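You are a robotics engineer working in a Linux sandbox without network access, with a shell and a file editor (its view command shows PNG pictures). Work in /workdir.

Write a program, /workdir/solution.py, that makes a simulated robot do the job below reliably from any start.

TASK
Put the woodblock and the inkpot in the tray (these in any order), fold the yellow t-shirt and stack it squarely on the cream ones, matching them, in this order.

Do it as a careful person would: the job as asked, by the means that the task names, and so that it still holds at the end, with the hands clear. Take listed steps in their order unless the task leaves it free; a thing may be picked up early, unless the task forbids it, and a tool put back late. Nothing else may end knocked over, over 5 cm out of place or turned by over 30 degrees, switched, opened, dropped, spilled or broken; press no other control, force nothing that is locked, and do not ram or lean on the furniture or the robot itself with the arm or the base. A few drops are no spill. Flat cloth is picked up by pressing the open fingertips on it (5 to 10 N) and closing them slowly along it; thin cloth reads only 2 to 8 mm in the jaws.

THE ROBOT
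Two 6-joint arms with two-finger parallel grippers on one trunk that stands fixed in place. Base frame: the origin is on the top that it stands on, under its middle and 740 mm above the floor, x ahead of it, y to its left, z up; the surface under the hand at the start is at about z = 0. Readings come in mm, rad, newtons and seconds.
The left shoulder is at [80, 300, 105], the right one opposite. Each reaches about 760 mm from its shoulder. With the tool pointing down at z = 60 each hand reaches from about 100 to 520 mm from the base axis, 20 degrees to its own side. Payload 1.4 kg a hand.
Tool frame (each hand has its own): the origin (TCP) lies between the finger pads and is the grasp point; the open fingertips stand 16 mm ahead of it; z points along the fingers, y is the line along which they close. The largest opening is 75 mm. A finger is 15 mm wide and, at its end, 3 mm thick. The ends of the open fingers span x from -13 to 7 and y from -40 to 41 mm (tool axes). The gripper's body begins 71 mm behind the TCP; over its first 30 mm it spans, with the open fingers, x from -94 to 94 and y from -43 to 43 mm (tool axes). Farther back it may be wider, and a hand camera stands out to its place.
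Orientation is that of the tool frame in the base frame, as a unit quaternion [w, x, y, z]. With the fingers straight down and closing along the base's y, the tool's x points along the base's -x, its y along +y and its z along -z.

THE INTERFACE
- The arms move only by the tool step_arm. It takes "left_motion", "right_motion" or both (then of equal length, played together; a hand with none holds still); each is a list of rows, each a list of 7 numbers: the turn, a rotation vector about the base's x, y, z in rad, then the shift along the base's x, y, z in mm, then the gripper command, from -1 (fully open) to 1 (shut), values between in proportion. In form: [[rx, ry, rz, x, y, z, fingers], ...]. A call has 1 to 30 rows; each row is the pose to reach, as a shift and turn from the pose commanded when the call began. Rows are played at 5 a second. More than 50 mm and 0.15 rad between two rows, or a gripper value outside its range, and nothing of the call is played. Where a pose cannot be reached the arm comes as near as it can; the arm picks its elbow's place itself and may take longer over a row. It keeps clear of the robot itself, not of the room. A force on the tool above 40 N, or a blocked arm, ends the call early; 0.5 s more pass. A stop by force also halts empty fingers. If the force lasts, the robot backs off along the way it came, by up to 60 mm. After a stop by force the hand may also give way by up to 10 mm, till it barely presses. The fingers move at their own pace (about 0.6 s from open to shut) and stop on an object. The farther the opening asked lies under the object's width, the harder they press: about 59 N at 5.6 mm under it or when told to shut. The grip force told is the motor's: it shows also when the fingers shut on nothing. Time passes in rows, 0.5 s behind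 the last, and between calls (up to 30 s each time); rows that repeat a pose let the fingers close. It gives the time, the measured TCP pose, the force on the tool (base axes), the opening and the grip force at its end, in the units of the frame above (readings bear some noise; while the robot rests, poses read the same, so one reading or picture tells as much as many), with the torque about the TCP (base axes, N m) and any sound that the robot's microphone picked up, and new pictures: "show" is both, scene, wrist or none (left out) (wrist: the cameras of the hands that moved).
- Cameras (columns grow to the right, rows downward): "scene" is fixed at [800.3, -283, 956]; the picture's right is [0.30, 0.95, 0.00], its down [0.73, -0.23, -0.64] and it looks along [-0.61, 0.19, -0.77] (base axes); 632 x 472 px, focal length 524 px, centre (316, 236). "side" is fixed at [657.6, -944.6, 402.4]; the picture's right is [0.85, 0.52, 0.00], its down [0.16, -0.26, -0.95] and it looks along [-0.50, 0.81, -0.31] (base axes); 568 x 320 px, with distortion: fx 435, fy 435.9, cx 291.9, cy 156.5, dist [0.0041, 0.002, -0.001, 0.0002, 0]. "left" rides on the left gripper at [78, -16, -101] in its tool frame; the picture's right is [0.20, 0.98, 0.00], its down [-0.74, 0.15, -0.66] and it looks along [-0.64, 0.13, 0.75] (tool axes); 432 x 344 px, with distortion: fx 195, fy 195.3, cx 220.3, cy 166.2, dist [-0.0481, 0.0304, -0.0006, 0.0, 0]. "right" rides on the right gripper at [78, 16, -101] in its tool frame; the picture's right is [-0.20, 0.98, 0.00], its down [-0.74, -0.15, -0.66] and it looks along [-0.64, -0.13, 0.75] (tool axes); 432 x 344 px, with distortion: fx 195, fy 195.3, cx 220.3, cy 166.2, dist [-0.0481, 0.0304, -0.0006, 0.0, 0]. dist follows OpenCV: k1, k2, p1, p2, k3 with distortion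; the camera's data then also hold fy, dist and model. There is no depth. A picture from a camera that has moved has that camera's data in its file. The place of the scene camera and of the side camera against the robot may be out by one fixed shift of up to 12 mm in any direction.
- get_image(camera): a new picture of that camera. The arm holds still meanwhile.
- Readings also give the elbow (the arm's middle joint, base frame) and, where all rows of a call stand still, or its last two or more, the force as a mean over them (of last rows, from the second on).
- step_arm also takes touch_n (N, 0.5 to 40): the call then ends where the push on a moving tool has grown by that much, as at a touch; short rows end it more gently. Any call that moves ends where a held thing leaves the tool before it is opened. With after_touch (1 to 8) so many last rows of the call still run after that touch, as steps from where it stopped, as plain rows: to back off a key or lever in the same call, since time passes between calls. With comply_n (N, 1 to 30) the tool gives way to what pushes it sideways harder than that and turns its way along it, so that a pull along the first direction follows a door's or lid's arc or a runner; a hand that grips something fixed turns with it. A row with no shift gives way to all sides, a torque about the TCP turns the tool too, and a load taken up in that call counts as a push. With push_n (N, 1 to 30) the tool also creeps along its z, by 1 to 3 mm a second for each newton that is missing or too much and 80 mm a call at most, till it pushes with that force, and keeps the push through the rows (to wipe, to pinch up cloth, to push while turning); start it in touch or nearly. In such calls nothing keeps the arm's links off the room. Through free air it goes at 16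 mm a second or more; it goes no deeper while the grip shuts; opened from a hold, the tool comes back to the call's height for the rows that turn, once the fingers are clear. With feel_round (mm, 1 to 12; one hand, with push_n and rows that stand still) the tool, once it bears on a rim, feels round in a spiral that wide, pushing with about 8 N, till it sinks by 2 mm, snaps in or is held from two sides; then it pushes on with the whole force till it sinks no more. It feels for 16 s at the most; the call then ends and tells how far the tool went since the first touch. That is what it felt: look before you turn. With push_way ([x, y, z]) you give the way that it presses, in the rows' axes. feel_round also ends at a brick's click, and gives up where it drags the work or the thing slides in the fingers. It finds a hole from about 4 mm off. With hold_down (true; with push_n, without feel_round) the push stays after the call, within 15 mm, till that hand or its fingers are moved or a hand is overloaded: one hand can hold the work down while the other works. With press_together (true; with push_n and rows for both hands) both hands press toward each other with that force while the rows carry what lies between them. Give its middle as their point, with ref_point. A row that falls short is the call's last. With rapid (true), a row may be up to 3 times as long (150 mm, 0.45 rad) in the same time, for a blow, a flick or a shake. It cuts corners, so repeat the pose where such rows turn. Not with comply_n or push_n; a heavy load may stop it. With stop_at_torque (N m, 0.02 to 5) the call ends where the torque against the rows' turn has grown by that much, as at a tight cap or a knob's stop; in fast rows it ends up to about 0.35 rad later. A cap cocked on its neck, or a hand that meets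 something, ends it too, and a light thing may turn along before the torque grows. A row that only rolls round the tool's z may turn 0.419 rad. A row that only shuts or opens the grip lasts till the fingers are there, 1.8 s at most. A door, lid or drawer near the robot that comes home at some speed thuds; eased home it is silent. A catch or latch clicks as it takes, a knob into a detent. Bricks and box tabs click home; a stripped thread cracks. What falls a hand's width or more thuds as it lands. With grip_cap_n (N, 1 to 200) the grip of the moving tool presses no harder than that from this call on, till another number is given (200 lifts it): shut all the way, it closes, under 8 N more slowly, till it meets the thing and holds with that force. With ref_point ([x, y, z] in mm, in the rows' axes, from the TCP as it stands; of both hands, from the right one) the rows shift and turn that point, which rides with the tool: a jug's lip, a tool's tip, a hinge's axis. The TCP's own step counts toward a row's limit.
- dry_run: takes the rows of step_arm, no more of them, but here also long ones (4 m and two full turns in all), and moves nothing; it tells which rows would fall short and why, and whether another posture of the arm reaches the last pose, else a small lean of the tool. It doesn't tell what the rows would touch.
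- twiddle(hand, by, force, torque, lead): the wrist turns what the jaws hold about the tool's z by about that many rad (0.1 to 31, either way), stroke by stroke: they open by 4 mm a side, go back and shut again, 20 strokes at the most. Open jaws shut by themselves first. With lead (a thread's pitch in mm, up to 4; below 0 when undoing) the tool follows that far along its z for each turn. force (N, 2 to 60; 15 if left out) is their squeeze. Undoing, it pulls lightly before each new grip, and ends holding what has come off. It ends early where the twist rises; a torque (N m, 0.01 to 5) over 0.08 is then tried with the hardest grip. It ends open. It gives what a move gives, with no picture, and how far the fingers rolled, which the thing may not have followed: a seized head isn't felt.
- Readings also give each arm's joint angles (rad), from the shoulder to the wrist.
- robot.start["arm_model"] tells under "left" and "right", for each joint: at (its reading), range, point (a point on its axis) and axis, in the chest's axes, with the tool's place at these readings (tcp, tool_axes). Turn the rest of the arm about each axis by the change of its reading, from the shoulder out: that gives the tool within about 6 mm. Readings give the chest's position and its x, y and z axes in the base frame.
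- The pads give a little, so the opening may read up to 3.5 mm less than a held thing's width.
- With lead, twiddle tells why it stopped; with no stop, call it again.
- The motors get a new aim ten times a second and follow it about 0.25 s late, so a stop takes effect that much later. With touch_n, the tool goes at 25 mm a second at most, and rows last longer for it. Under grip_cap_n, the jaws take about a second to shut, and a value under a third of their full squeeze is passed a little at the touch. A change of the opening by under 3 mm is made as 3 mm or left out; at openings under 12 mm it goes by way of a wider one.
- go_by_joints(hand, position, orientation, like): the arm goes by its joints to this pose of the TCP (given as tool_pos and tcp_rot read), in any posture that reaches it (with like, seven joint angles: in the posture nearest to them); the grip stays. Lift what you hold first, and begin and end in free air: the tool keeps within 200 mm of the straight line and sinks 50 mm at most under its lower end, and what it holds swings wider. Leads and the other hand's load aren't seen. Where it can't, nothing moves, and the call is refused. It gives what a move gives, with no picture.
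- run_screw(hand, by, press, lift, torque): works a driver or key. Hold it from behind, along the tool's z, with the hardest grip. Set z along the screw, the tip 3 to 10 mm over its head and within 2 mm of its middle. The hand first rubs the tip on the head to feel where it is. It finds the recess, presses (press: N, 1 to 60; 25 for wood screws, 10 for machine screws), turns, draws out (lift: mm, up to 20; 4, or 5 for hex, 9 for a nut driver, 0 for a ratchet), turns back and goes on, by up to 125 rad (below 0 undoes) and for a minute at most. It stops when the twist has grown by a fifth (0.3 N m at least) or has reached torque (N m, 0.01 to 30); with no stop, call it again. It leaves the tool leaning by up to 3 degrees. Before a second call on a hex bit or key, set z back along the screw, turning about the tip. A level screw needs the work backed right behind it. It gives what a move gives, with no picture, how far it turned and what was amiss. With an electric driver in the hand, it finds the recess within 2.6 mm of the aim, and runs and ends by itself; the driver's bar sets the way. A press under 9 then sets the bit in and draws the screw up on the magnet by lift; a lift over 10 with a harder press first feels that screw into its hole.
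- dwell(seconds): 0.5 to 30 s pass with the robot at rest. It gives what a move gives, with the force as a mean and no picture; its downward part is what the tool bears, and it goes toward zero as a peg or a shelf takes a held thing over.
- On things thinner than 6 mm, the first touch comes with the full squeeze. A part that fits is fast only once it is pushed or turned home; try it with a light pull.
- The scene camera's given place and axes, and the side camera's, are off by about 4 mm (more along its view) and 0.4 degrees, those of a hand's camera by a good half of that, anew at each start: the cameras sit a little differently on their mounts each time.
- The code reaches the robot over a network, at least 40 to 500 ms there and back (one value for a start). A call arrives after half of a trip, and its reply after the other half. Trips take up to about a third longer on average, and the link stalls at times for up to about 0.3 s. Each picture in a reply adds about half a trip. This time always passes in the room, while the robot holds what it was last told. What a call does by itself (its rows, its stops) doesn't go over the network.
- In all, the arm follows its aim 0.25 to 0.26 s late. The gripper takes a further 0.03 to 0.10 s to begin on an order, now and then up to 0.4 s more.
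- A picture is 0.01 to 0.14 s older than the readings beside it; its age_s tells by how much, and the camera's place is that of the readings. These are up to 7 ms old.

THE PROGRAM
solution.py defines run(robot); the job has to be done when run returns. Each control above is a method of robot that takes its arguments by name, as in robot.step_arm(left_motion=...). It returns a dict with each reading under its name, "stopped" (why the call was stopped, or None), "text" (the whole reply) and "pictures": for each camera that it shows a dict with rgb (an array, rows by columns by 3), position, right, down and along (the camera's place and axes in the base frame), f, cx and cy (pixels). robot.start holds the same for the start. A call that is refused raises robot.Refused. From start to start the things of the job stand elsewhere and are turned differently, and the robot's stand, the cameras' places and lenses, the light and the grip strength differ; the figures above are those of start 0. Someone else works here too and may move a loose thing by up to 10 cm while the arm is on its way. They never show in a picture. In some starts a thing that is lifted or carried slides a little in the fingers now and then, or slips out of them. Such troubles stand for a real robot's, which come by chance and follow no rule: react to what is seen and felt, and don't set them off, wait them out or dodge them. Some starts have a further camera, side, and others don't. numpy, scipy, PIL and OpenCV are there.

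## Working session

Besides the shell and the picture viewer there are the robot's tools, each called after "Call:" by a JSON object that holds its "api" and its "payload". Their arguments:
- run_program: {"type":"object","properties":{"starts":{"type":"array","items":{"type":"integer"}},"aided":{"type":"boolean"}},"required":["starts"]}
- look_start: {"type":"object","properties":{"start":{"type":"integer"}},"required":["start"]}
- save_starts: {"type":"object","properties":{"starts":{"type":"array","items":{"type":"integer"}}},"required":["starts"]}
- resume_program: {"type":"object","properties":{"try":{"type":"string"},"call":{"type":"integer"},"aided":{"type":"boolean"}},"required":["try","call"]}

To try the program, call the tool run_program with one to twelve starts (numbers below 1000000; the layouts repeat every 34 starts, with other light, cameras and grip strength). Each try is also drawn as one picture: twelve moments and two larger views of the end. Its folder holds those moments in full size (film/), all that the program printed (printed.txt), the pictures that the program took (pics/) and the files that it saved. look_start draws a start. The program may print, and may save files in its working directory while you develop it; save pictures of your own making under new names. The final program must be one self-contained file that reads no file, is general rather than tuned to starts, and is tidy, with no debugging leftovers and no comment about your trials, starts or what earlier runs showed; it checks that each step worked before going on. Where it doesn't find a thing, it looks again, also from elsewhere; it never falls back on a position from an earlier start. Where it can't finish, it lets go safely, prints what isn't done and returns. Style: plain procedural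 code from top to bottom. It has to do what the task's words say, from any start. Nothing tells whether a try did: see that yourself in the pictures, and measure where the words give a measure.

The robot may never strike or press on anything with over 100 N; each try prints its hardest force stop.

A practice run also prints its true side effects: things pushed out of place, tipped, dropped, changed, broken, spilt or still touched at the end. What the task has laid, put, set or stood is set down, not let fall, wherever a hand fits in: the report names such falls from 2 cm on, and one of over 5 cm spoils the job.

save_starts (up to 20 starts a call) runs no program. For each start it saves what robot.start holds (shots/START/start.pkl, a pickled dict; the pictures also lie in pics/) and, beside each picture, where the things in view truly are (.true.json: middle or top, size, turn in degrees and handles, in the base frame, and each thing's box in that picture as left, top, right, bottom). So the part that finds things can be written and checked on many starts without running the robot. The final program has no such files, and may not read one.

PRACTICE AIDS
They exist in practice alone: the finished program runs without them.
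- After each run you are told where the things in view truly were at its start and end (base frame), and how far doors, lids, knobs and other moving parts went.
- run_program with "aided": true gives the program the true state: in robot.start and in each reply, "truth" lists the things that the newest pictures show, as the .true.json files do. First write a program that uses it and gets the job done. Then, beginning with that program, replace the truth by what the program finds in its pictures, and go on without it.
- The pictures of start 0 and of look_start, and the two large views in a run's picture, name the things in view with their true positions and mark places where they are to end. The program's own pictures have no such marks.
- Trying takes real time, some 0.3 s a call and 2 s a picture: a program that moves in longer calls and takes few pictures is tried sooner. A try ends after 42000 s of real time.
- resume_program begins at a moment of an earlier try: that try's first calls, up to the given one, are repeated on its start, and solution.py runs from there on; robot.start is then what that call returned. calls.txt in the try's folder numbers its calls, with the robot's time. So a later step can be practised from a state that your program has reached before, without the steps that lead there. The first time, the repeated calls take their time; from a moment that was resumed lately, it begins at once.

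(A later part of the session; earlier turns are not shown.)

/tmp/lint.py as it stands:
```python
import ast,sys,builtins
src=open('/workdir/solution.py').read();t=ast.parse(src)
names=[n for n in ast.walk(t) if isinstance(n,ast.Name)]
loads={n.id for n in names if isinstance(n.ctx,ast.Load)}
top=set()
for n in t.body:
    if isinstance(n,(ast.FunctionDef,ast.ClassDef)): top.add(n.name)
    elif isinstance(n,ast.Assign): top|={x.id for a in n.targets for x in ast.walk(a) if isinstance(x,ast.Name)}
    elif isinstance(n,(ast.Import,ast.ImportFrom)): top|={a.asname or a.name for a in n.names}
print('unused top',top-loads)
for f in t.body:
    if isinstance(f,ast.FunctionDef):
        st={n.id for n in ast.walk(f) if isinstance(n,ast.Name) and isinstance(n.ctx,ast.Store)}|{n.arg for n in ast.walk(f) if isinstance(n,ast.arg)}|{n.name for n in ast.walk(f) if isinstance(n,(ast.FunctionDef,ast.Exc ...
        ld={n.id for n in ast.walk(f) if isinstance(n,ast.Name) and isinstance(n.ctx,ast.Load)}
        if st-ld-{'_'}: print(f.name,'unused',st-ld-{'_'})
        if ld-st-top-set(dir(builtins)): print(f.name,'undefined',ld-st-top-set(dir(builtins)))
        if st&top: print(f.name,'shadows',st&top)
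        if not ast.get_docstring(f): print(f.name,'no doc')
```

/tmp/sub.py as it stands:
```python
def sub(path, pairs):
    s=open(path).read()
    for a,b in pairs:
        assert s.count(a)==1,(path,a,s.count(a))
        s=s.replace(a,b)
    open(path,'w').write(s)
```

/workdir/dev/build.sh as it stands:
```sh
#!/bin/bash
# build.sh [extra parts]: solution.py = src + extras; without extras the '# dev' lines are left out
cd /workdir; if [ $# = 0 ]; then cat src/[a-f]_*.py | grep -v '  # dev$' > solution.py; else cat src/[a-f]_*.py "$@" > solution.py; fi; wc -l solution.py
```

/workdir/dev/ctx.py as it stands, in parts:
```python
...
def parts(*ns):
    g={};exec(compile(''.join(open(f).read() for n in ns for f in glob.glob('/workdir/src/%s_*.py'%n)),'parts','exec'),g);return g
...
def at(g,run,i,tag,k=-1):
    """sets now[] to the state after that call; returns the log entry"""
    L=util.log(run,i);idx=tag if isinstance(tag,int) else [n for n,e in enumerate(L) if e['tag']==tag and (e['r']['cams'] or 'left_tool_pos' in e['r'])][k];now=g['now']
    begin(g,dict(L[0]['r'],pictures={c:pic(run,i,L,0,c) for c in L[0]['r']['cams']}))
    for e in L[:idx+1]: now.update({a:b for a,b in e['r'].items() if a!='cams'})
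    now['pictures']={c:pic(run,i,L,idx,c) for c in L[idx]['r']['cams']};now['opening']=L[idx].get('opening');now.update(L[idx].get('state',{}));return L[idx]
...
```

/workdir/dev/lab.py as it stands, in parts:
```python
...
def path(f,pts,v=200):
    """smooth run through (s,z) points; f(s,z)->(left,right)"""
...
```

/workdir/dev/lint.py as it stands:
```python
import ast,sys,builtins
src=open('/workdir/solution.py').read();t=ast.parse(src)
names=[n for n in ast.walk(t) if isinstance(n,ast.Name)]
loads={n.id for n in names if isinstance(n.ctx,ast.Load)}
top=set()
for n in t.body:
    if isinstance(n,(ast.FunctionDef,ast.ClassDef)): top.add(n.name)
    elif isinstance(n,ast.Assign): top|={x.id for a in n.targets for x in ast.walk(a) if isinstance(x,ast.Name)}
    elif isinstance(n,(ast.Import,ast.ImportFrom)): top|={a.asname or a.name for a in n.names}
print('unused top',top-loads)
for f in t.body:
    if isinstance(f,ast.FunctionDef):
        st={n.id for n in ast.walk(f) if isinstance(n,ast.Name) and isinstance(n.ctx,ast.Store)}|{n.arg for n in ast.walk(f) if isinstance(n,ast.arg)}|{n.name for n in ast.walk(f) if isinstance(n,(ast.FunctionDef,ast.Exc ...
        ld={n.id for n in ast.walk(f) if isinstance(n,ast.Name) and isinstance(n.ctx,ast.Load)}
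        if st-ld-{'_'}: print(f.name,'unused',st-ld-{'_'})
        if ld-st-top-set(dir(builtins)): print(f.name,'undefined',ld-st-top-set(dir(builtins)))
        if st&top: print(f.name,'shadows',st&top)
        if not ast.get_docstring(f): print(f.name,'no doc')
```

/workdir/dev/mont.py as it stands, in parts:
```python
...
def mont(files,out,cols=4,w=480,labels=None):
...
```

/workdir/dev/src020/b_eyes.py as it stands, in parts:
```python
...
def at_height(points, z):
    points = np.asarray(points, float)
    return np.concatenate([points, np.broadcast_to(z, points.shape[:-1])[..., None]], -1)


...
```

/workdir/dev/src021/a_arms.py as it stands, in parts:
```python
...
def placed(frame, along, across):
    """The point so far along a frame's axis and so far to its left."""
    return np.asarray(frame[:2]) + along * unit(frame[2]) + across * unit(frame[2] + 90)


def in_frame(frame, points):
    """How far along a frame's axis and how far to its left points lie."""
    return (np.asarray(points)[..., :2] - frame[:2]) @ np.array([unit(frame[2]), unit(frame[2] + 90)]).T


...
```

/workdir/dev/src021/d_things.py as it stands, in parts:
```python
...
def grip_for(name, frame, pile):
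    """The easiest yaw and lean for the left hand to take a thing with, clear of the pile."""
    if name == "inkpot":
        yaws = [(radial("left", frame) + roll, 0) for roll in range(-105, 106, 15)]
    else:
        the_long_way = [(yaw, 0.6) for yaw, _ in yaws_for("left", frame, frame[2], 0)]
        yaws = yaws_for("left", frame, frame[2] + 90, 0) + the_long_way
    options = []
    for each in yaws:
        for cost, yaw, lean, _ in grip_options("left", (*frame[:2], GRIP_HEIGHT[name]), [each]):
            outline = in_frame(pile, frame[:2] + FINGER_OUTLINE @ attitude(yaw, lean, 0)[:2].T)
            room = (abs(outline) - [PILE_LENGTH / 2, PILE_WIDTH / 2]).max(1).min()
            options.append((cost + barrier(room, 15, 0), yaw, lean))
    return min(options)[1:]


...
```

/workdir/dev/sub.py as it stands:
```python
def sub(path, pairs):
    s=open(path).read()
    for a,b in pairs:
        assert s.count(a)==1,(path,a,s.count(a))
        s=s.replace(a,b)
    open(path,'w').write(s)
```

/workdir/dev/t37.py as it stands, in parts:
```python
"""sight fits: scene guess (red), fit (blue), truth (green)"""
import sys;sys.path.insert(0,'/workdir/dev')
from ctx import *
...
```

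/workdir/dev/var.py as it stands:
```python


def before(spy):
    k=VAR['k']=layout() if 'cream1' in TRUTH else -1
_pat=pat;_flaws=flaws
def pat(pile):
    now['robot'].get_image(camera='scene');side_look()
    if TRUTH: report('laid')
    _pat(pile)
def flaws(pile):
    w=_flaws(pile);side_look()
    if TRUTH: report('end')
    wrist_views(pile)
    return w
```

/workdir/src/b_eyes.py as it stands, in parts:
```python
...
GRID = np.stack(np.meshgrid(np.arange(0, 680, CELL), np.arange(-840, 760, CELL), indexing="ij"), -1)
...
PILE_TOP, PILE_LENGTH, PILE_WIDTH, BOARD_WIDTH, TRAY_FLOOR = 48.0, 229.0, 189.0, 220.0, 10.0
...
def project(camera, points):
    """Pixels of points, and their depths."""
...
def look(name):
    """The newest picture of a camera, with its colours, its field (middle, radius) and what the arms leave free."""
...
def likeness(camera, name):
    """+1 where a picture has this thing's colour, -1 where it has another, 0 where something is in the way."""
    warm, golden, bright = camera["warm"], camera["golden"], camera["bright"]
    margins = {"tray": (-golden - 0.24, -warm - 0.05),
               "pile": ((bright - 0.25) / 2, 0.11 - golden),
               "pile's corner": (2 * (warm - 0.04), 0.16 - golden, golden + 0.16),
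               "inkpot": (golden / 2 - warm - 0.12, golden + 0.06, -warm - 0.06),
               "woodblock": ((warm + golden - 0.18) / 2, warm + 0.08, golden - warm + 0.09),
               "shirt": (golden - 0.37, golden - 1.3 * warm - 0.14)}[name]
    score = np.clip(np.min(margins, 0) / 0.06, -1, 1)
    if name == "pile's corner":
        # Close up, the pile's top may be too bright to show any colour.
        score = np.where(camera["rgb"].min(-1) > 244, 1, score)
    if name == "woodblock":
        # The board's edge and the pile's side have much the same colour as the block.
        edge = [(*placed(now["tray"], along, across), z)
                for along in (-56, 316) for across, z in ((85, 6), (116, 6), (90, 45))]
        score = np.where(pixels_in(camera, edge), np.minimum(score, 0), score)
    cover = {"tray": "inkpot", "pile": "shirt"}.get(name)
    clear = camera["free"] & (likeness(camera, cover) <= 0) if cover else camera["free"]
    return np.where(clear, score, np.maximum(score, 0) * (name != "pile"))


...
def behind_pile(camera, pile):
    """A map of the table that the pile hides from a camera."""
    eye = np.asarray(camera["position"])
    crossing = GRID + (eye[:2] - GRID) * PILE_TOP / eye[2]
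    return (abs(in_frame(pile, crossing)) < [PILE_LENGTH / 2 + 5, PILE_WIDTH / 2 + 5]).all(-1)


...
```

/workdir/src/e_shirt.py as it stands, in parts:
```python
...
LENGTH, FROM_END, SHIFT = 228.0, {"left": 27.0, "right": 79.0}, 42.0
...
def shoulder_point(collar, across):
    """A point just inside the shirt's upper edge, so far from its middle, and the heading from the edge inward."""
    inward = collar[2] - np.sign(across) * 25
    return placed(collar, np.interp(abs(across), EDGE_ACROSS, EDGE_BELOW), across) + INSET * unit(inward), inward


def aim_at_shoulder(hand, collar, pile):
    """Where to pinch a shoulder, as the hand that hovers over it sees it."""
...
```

View /workdir/pics/m.png

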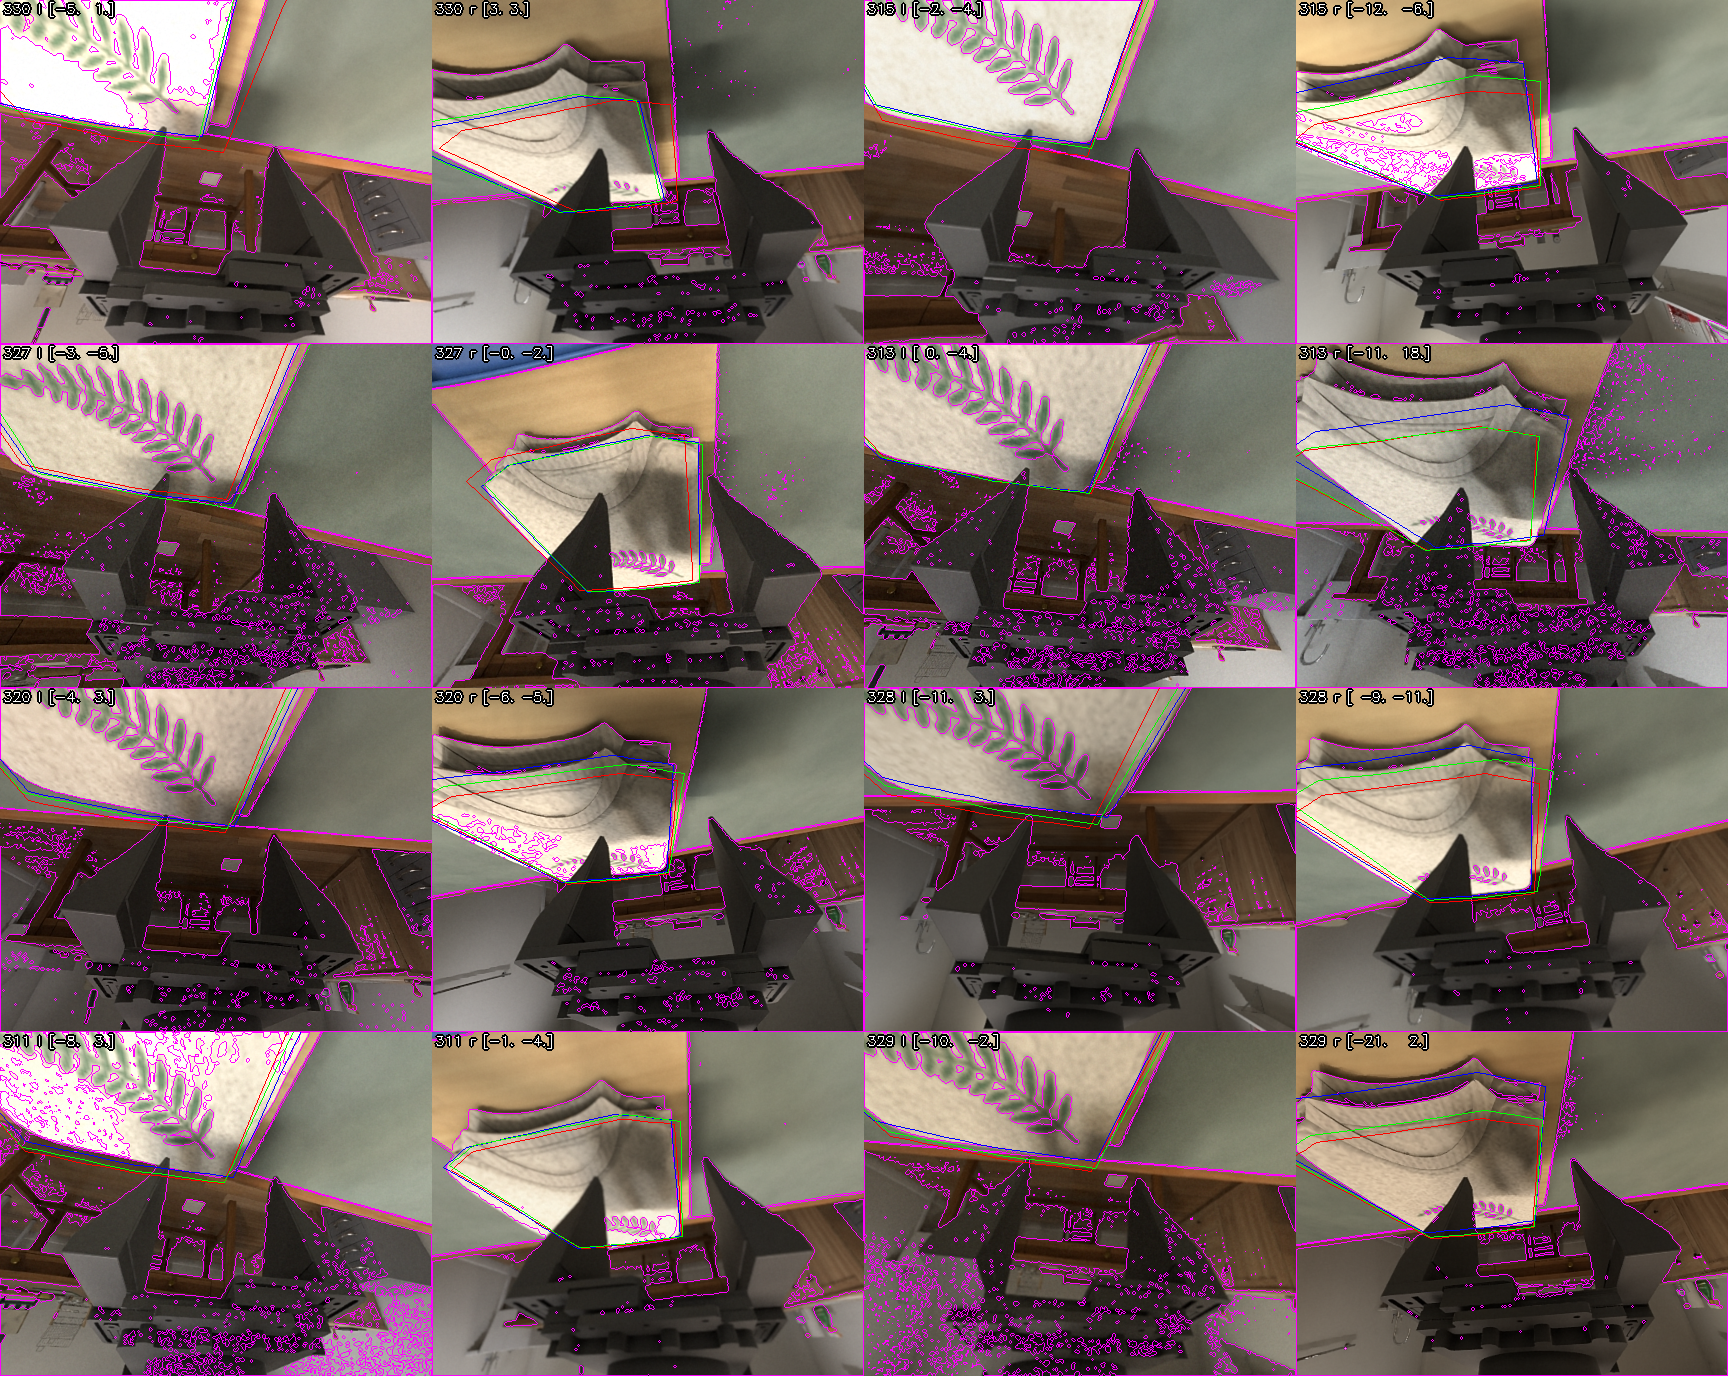

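```bash
cd /workdir; python3 - <<'EOF'
import sys;sys.path.insert(0,'/workdir/dev')
from sub import sub
sub('src/b_eyes.py',[('''np.where(camera["rgb"].min(-1) > 244, 1, score)''','''np.where((camera["rgb"].min(-1) > 210) & (bright > 0.2), 1, score)''')])
EOF
python3 dev/t37.py 21:330,315,311,320
cat > dev/t46.py <<'EOF'
"""left shoulder aim again with the present code. RUN:ids"""
import sys;sys.path.insert(0,'/workdir/dev')
from ctx import *
np.set_printoptions(precision=0,suppress=True,linewidth=200,legacy='1.25')
g=parts('a','b','c','e');globals().update({k:v for k,v in g.items() if k[0]!='_'});ims=[];labs=[]
for spec in sys.argv[1:]:
  run,ids=spec.split(':');run=int(run)
  for i in map(int,ids.split(',')):
    L=util.log(run,i);k=[n for n,e in enumerate(L) if any(x[0]=='collar2' for x in e.get('notes',[]))][0]
    c1=[x for e in L for x in e.get('notes',[]) if x[0]=='collar1'][-1][2];tg=[x for e in L for x in e.get('notes',[]) if x[0]=='target'][-1][1];P=np.append(placed(tg,LENGTH/2+10,SHIFT),tg[2])
    at(g,run,i,k);c=look('left');im=c['rgb'][...,::-1].copy()
    new=aim_at_shoulder('left',c1,P);old=aim_at_shoulder('left',c1,P+[0,900,0]);sp=shoulder_point(c1,111)[0]
    hid=behind_pile(c,P);cs=cv2.findContours(hid.astype(np.uint8),cv2.RETR_EXTERNAL,cv2.CHAIN_APPROX_NONE)[0]
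    for q in cs:
        pts=GRID[q[:,0,1],q[:,0,0]];p,d=project(c,at_height(pts,4))
        for a,b in zip(p,d):
            if b>20: cv2.circle(im,tuple(a.astype(int)),1,(255,0,255),-1)
    for q,cc in((sp,(0,0,255)),(old,(255,0,0)),(new,(0,160,0))): cv2.circle(im,tuple(project(c,[*q,4])[0].astype(int)),3,cc,-1)
    ims.append(im);labs.append('%d old%s new%s'%(i,in_frame(c1,old),in_frame(c1,new)))
mont(ims,'/workdir/pics/m2.png',4,432,labs)
EOF
python3 dev/t46.py 21:315,327,313,320,328,330,311,329,309,319,323,339
```

```text
(no output)
```

View /workdir/pics/m2.png

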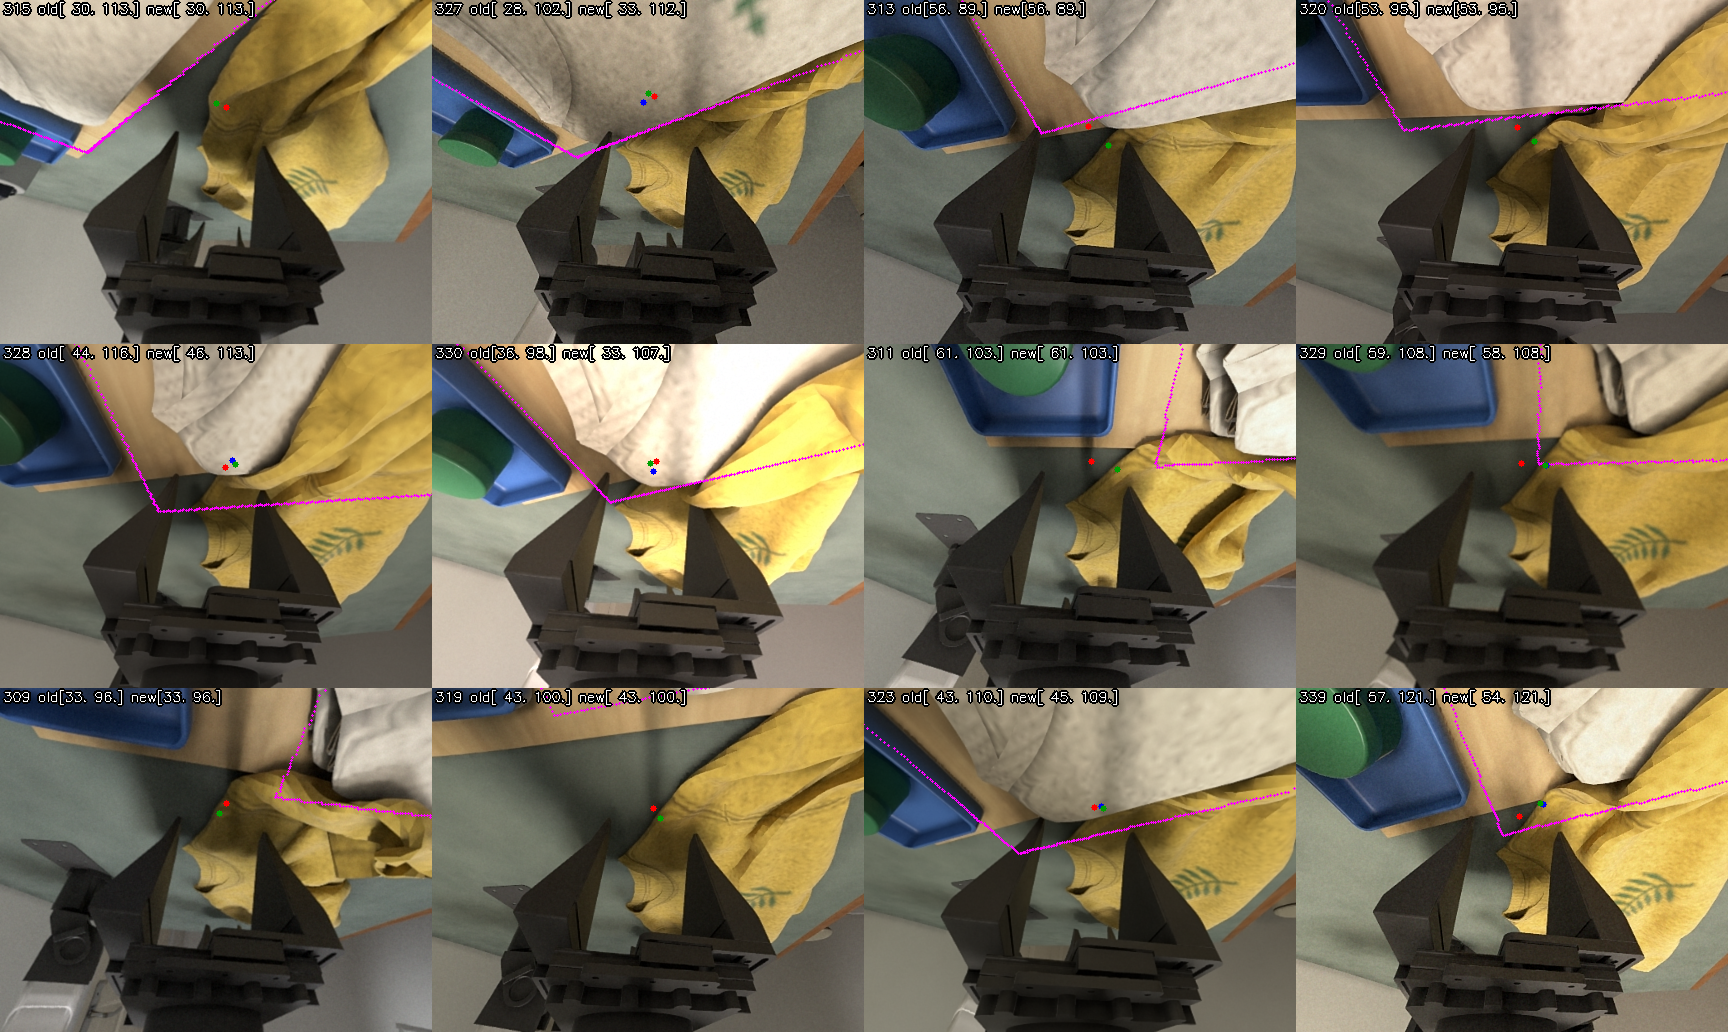

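View /workdir/pics/m.png

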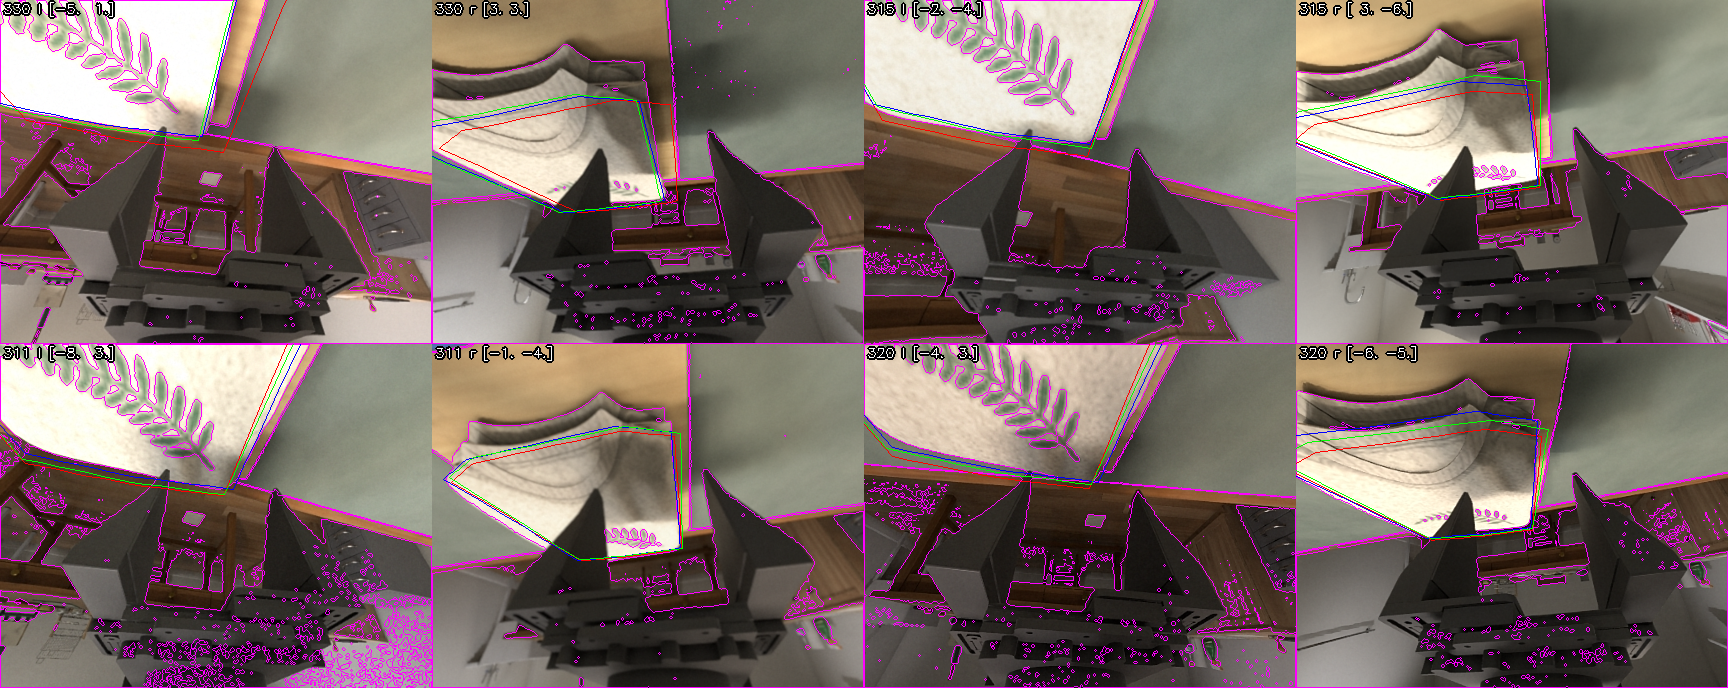

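```bash
cd /workdir; python3 - <<'EOF'
import sys;sys.path.insert(0,'/workdir/dev')
from sub import sub
sub('src/b_eyes.py',[('[PILE_LENGTH / 2 + 5, PILE_WIDTH / 2 + 5]','[PILE_LENGTH / 2, PILE_WIDTH / 2]')])
EOF
ls -la runs/021_start330 runs/021_start330/film; cat runs/021_start330/printed.txt; cat dev/pair.sh; cat dev/piles.py; dev/build.sh dev/spy.py dev/piles.py dev/var.py; time N="push slid sags" dev/chk.sh "21 22 24" "20 6 16" 2>&1 | cut -c1-220 | tail -60
```

```text
runs/021_start330:
total 1580
drwxr-xr-x   4 agent agent    4096 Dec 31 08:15 .
drwxr-xr-x 219 agent agent   12288 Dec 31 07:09 ..
-rw-r--r--   1 agent agent    1599 Jan  1  1970 calls.txt
drwxr-xr-x   2 agent agent    4096 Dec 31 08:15 film
-rw-r--r--   1 agent agent 1141738 Jan  1  1970 film.png
-rw-r--r--   1 agent agent  371590 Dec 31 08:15 log.pkl
drwxr-xr-x   2 agent agent    4096 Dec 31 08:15 pics
-rw-r--r--   1 agent agent     139 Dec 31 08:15 printed.txt
-rw-r--r--   1 agent agent   67521 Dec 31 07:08 solution.py

runs/021_start330/film:
total 2328
drwxr-xr-x 2 agent agent   4096 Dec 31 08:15 .
drwxr-xr-x 4 agent agent   4096 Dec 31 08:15 ..
-rw-r--r-- 1 agent agent 212399 Jan  1  1970 00_0s.png
-rw-r--r-- 1 agent agent 179309 Jan  1  1970 01_16s.png
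-rw-r--r-- 1 agent agent 210466 Jan  1  1970 02_38s.png
-rw-r--r-- 1 agent agent 209049 Jan  1  1970 03_44s.png
-rw-r--r-- 1 agent agent 173809 Jan  1  1970 04_68s.png
-rw-r--r-- 1 agent agent 172557 Jan  1  1970 05_80s.png
-rw-r--r-- 1 agent agent 172636 Jan  1  1970 06_103s.png
-rw-r--r-- 1 agent agent 215721 Jan  1  1970 07_121s.png
-rw-r--r-- 1 agent agent 176701 Jan  1  1970 08_144s.png
-rw-r--r-- 1 agent agent 209934 Jan  1  1970 09_166s.png
-rw-r--r-- 1 agent agent 206172 Jan  1  1970 10_194s.png
-rw-r--r-- 1 agent agent 208397 Jan  1  1970 11_215s.png
Stopped: the shirt is not neat: its size is not that of the pile, its edges are not those of the pile. Not done: fold and stack the shirt.
#!/bin/bash
# pair.sh "env a" "starts a" "env b" "starts b"
cd /workdir; export Q=1
(eval "$1 OUT=/tmp/o0.png python3 dev/sim.py $2" >/tmp/a.txt 2>&1 & eval "$3 OUT=/tmp/o1.png python3 dev/sim.py $4" >/tmp/b.txt 2>&1; wait); cat /tmp/a.txt /tmp/b.txt | grep -v "strain {}"
[ -z "$NOCLOTH" ] && python3 -c "
import cv2,numpy as np
cv2.imwrite('/workdir/pics/m.png',np.vstack([cv2.imread('/tmp/o%d.png'%k) for k in (0,1)]))"
true
PILES=[(359,42),(431,231),(401,40),(430,-12),(412,34),(415,97),(362,-27),(394,28),(453,308),(339,78),(421,364),(409,147),(366,27),(382,62),(368,34),(388,93),(370,-19),(353,-2),(373,79),(410,190),(364,-21),(342,5),(389,-15),(433,110),(404,100),(398,7),(387,58),(371,-3),(378,4),(463,376),(370,-3),(356,91),(407,36),(402,20)]
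def truepile(): b=TRUTH['cream1'];return np.array([*b['centre'][:2],b['yaw']%180-90])
def layout(): c=TRUTH['cream1']['centre'] if 'cream1' in TRUTH else (0,0);return int(np.argmin([np.hypot(*np.subtract(p,c[:2])) for p in PILES]))
def report(t):
    y=TRUTH['yellow t-shirt'];c=in_frame(truepile(),y['corners']);note(t,c.min(0),c.max(0),in_frame(truepile(),y['neck']),y['top_z']-48)
def wrist_views(pile):
    move({'right':swing('right',(300,-330,170),0,50)},600)
    for a,b in((40,-40),(-70,40)):
        p=placed(pile,a,b);move({'left':swing('left',(*p,170),0,75)},500,show='wrist')
1297 solution.py
start 21 time 121.9 calls 53 cpu 9.9 {} 
('sags', {'left': -7.799999999999991, 'right': -7.800000000000001})
start 22 time 115.5 calls 51 cpu 8.8 {('take_side.pinch', 'gap'): 14, ('fold_sides.carry', 'gap'): 13, ('fold_sides.let_go', 'gap'): 8} 
('sags', {'left': -7.799999999999991, 'right': -7.800000000000001})
start 24 time 149.3 calls 67 cpu 10.6 {} 
('push', 'left', 0, 0.0012500000000000002, array([ -7. , -80.5])) ('slid', array([ 4.4, 21.3]), 0.0) ('sags', {'left': -7.800000000000001, 'right': -7.800000000000001}) ('push', 'right', 0, 0.0012500000000000002, array([
start 20 time 126.1 calls 56 cpu 10.4 {} 
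('sags', {'left': -7.800000000000001, 'right': -7.800000000000001})
start 6 time 114.7 calls 51 cpu 9.0 {} 
('sags', {'left': -7.800000000000001, 'right': -7.800000000000001})
start 16 time 114.5 calls 51 cpu 8.8 {} 
('sags', {'left': -7.800000000000001, 'right': -7.799999999999991})
real	0m31.087s
user	0m58.611s
sys	0m1.271s
```

```bash
cd /workdir; N="x" dev/chk.sh "0 4 12 15 18" "25 27 28 30 31 32" 2>&1 | cut -c1-220 | grep -v '^$'; dev/build.sh; python3 dev/lint.py; dev/build.sh dev/spy.py dev/piles.py dev/var.py; mkdir -p dev/src022; cp src/*.py dev/src022/
```

```text
start 0 time 112.1 calls 49 cpu 9.1 {} 
start 4 time 114.1 calls 51 cpu 8.9 {('fold_sides.let_go', 'gap'): 15} 
start 12 time 110.9 calls 49 cpu 8.2 {} 
start 15 time 110.9 calls 49 cpu 8.3 {} 
start 18 time 121.1 calls 53 cpu 9.5 {} 
start 25 time 114.1 calls 51 cpu 9.2 {} 
start 27 time 111.5 calls 49 cpu 8.7 {} 
start 28 time 111.7 calls 49 cpu 8.7 {} 
   strain {('halve.carry', 'r'): 2.9}
start 30 time 119.7 calls 52 cpu 9.5 {} 
   strain {('halve.carry', 'r'): 2.8}
start 31 time 124.9 calls 53 cpu 9.6 {} 
start 32 time 113.5 calls 51 cpu 8.6 {} 
1214 solution.py
unused top {'run'}
1297 solution.py
```

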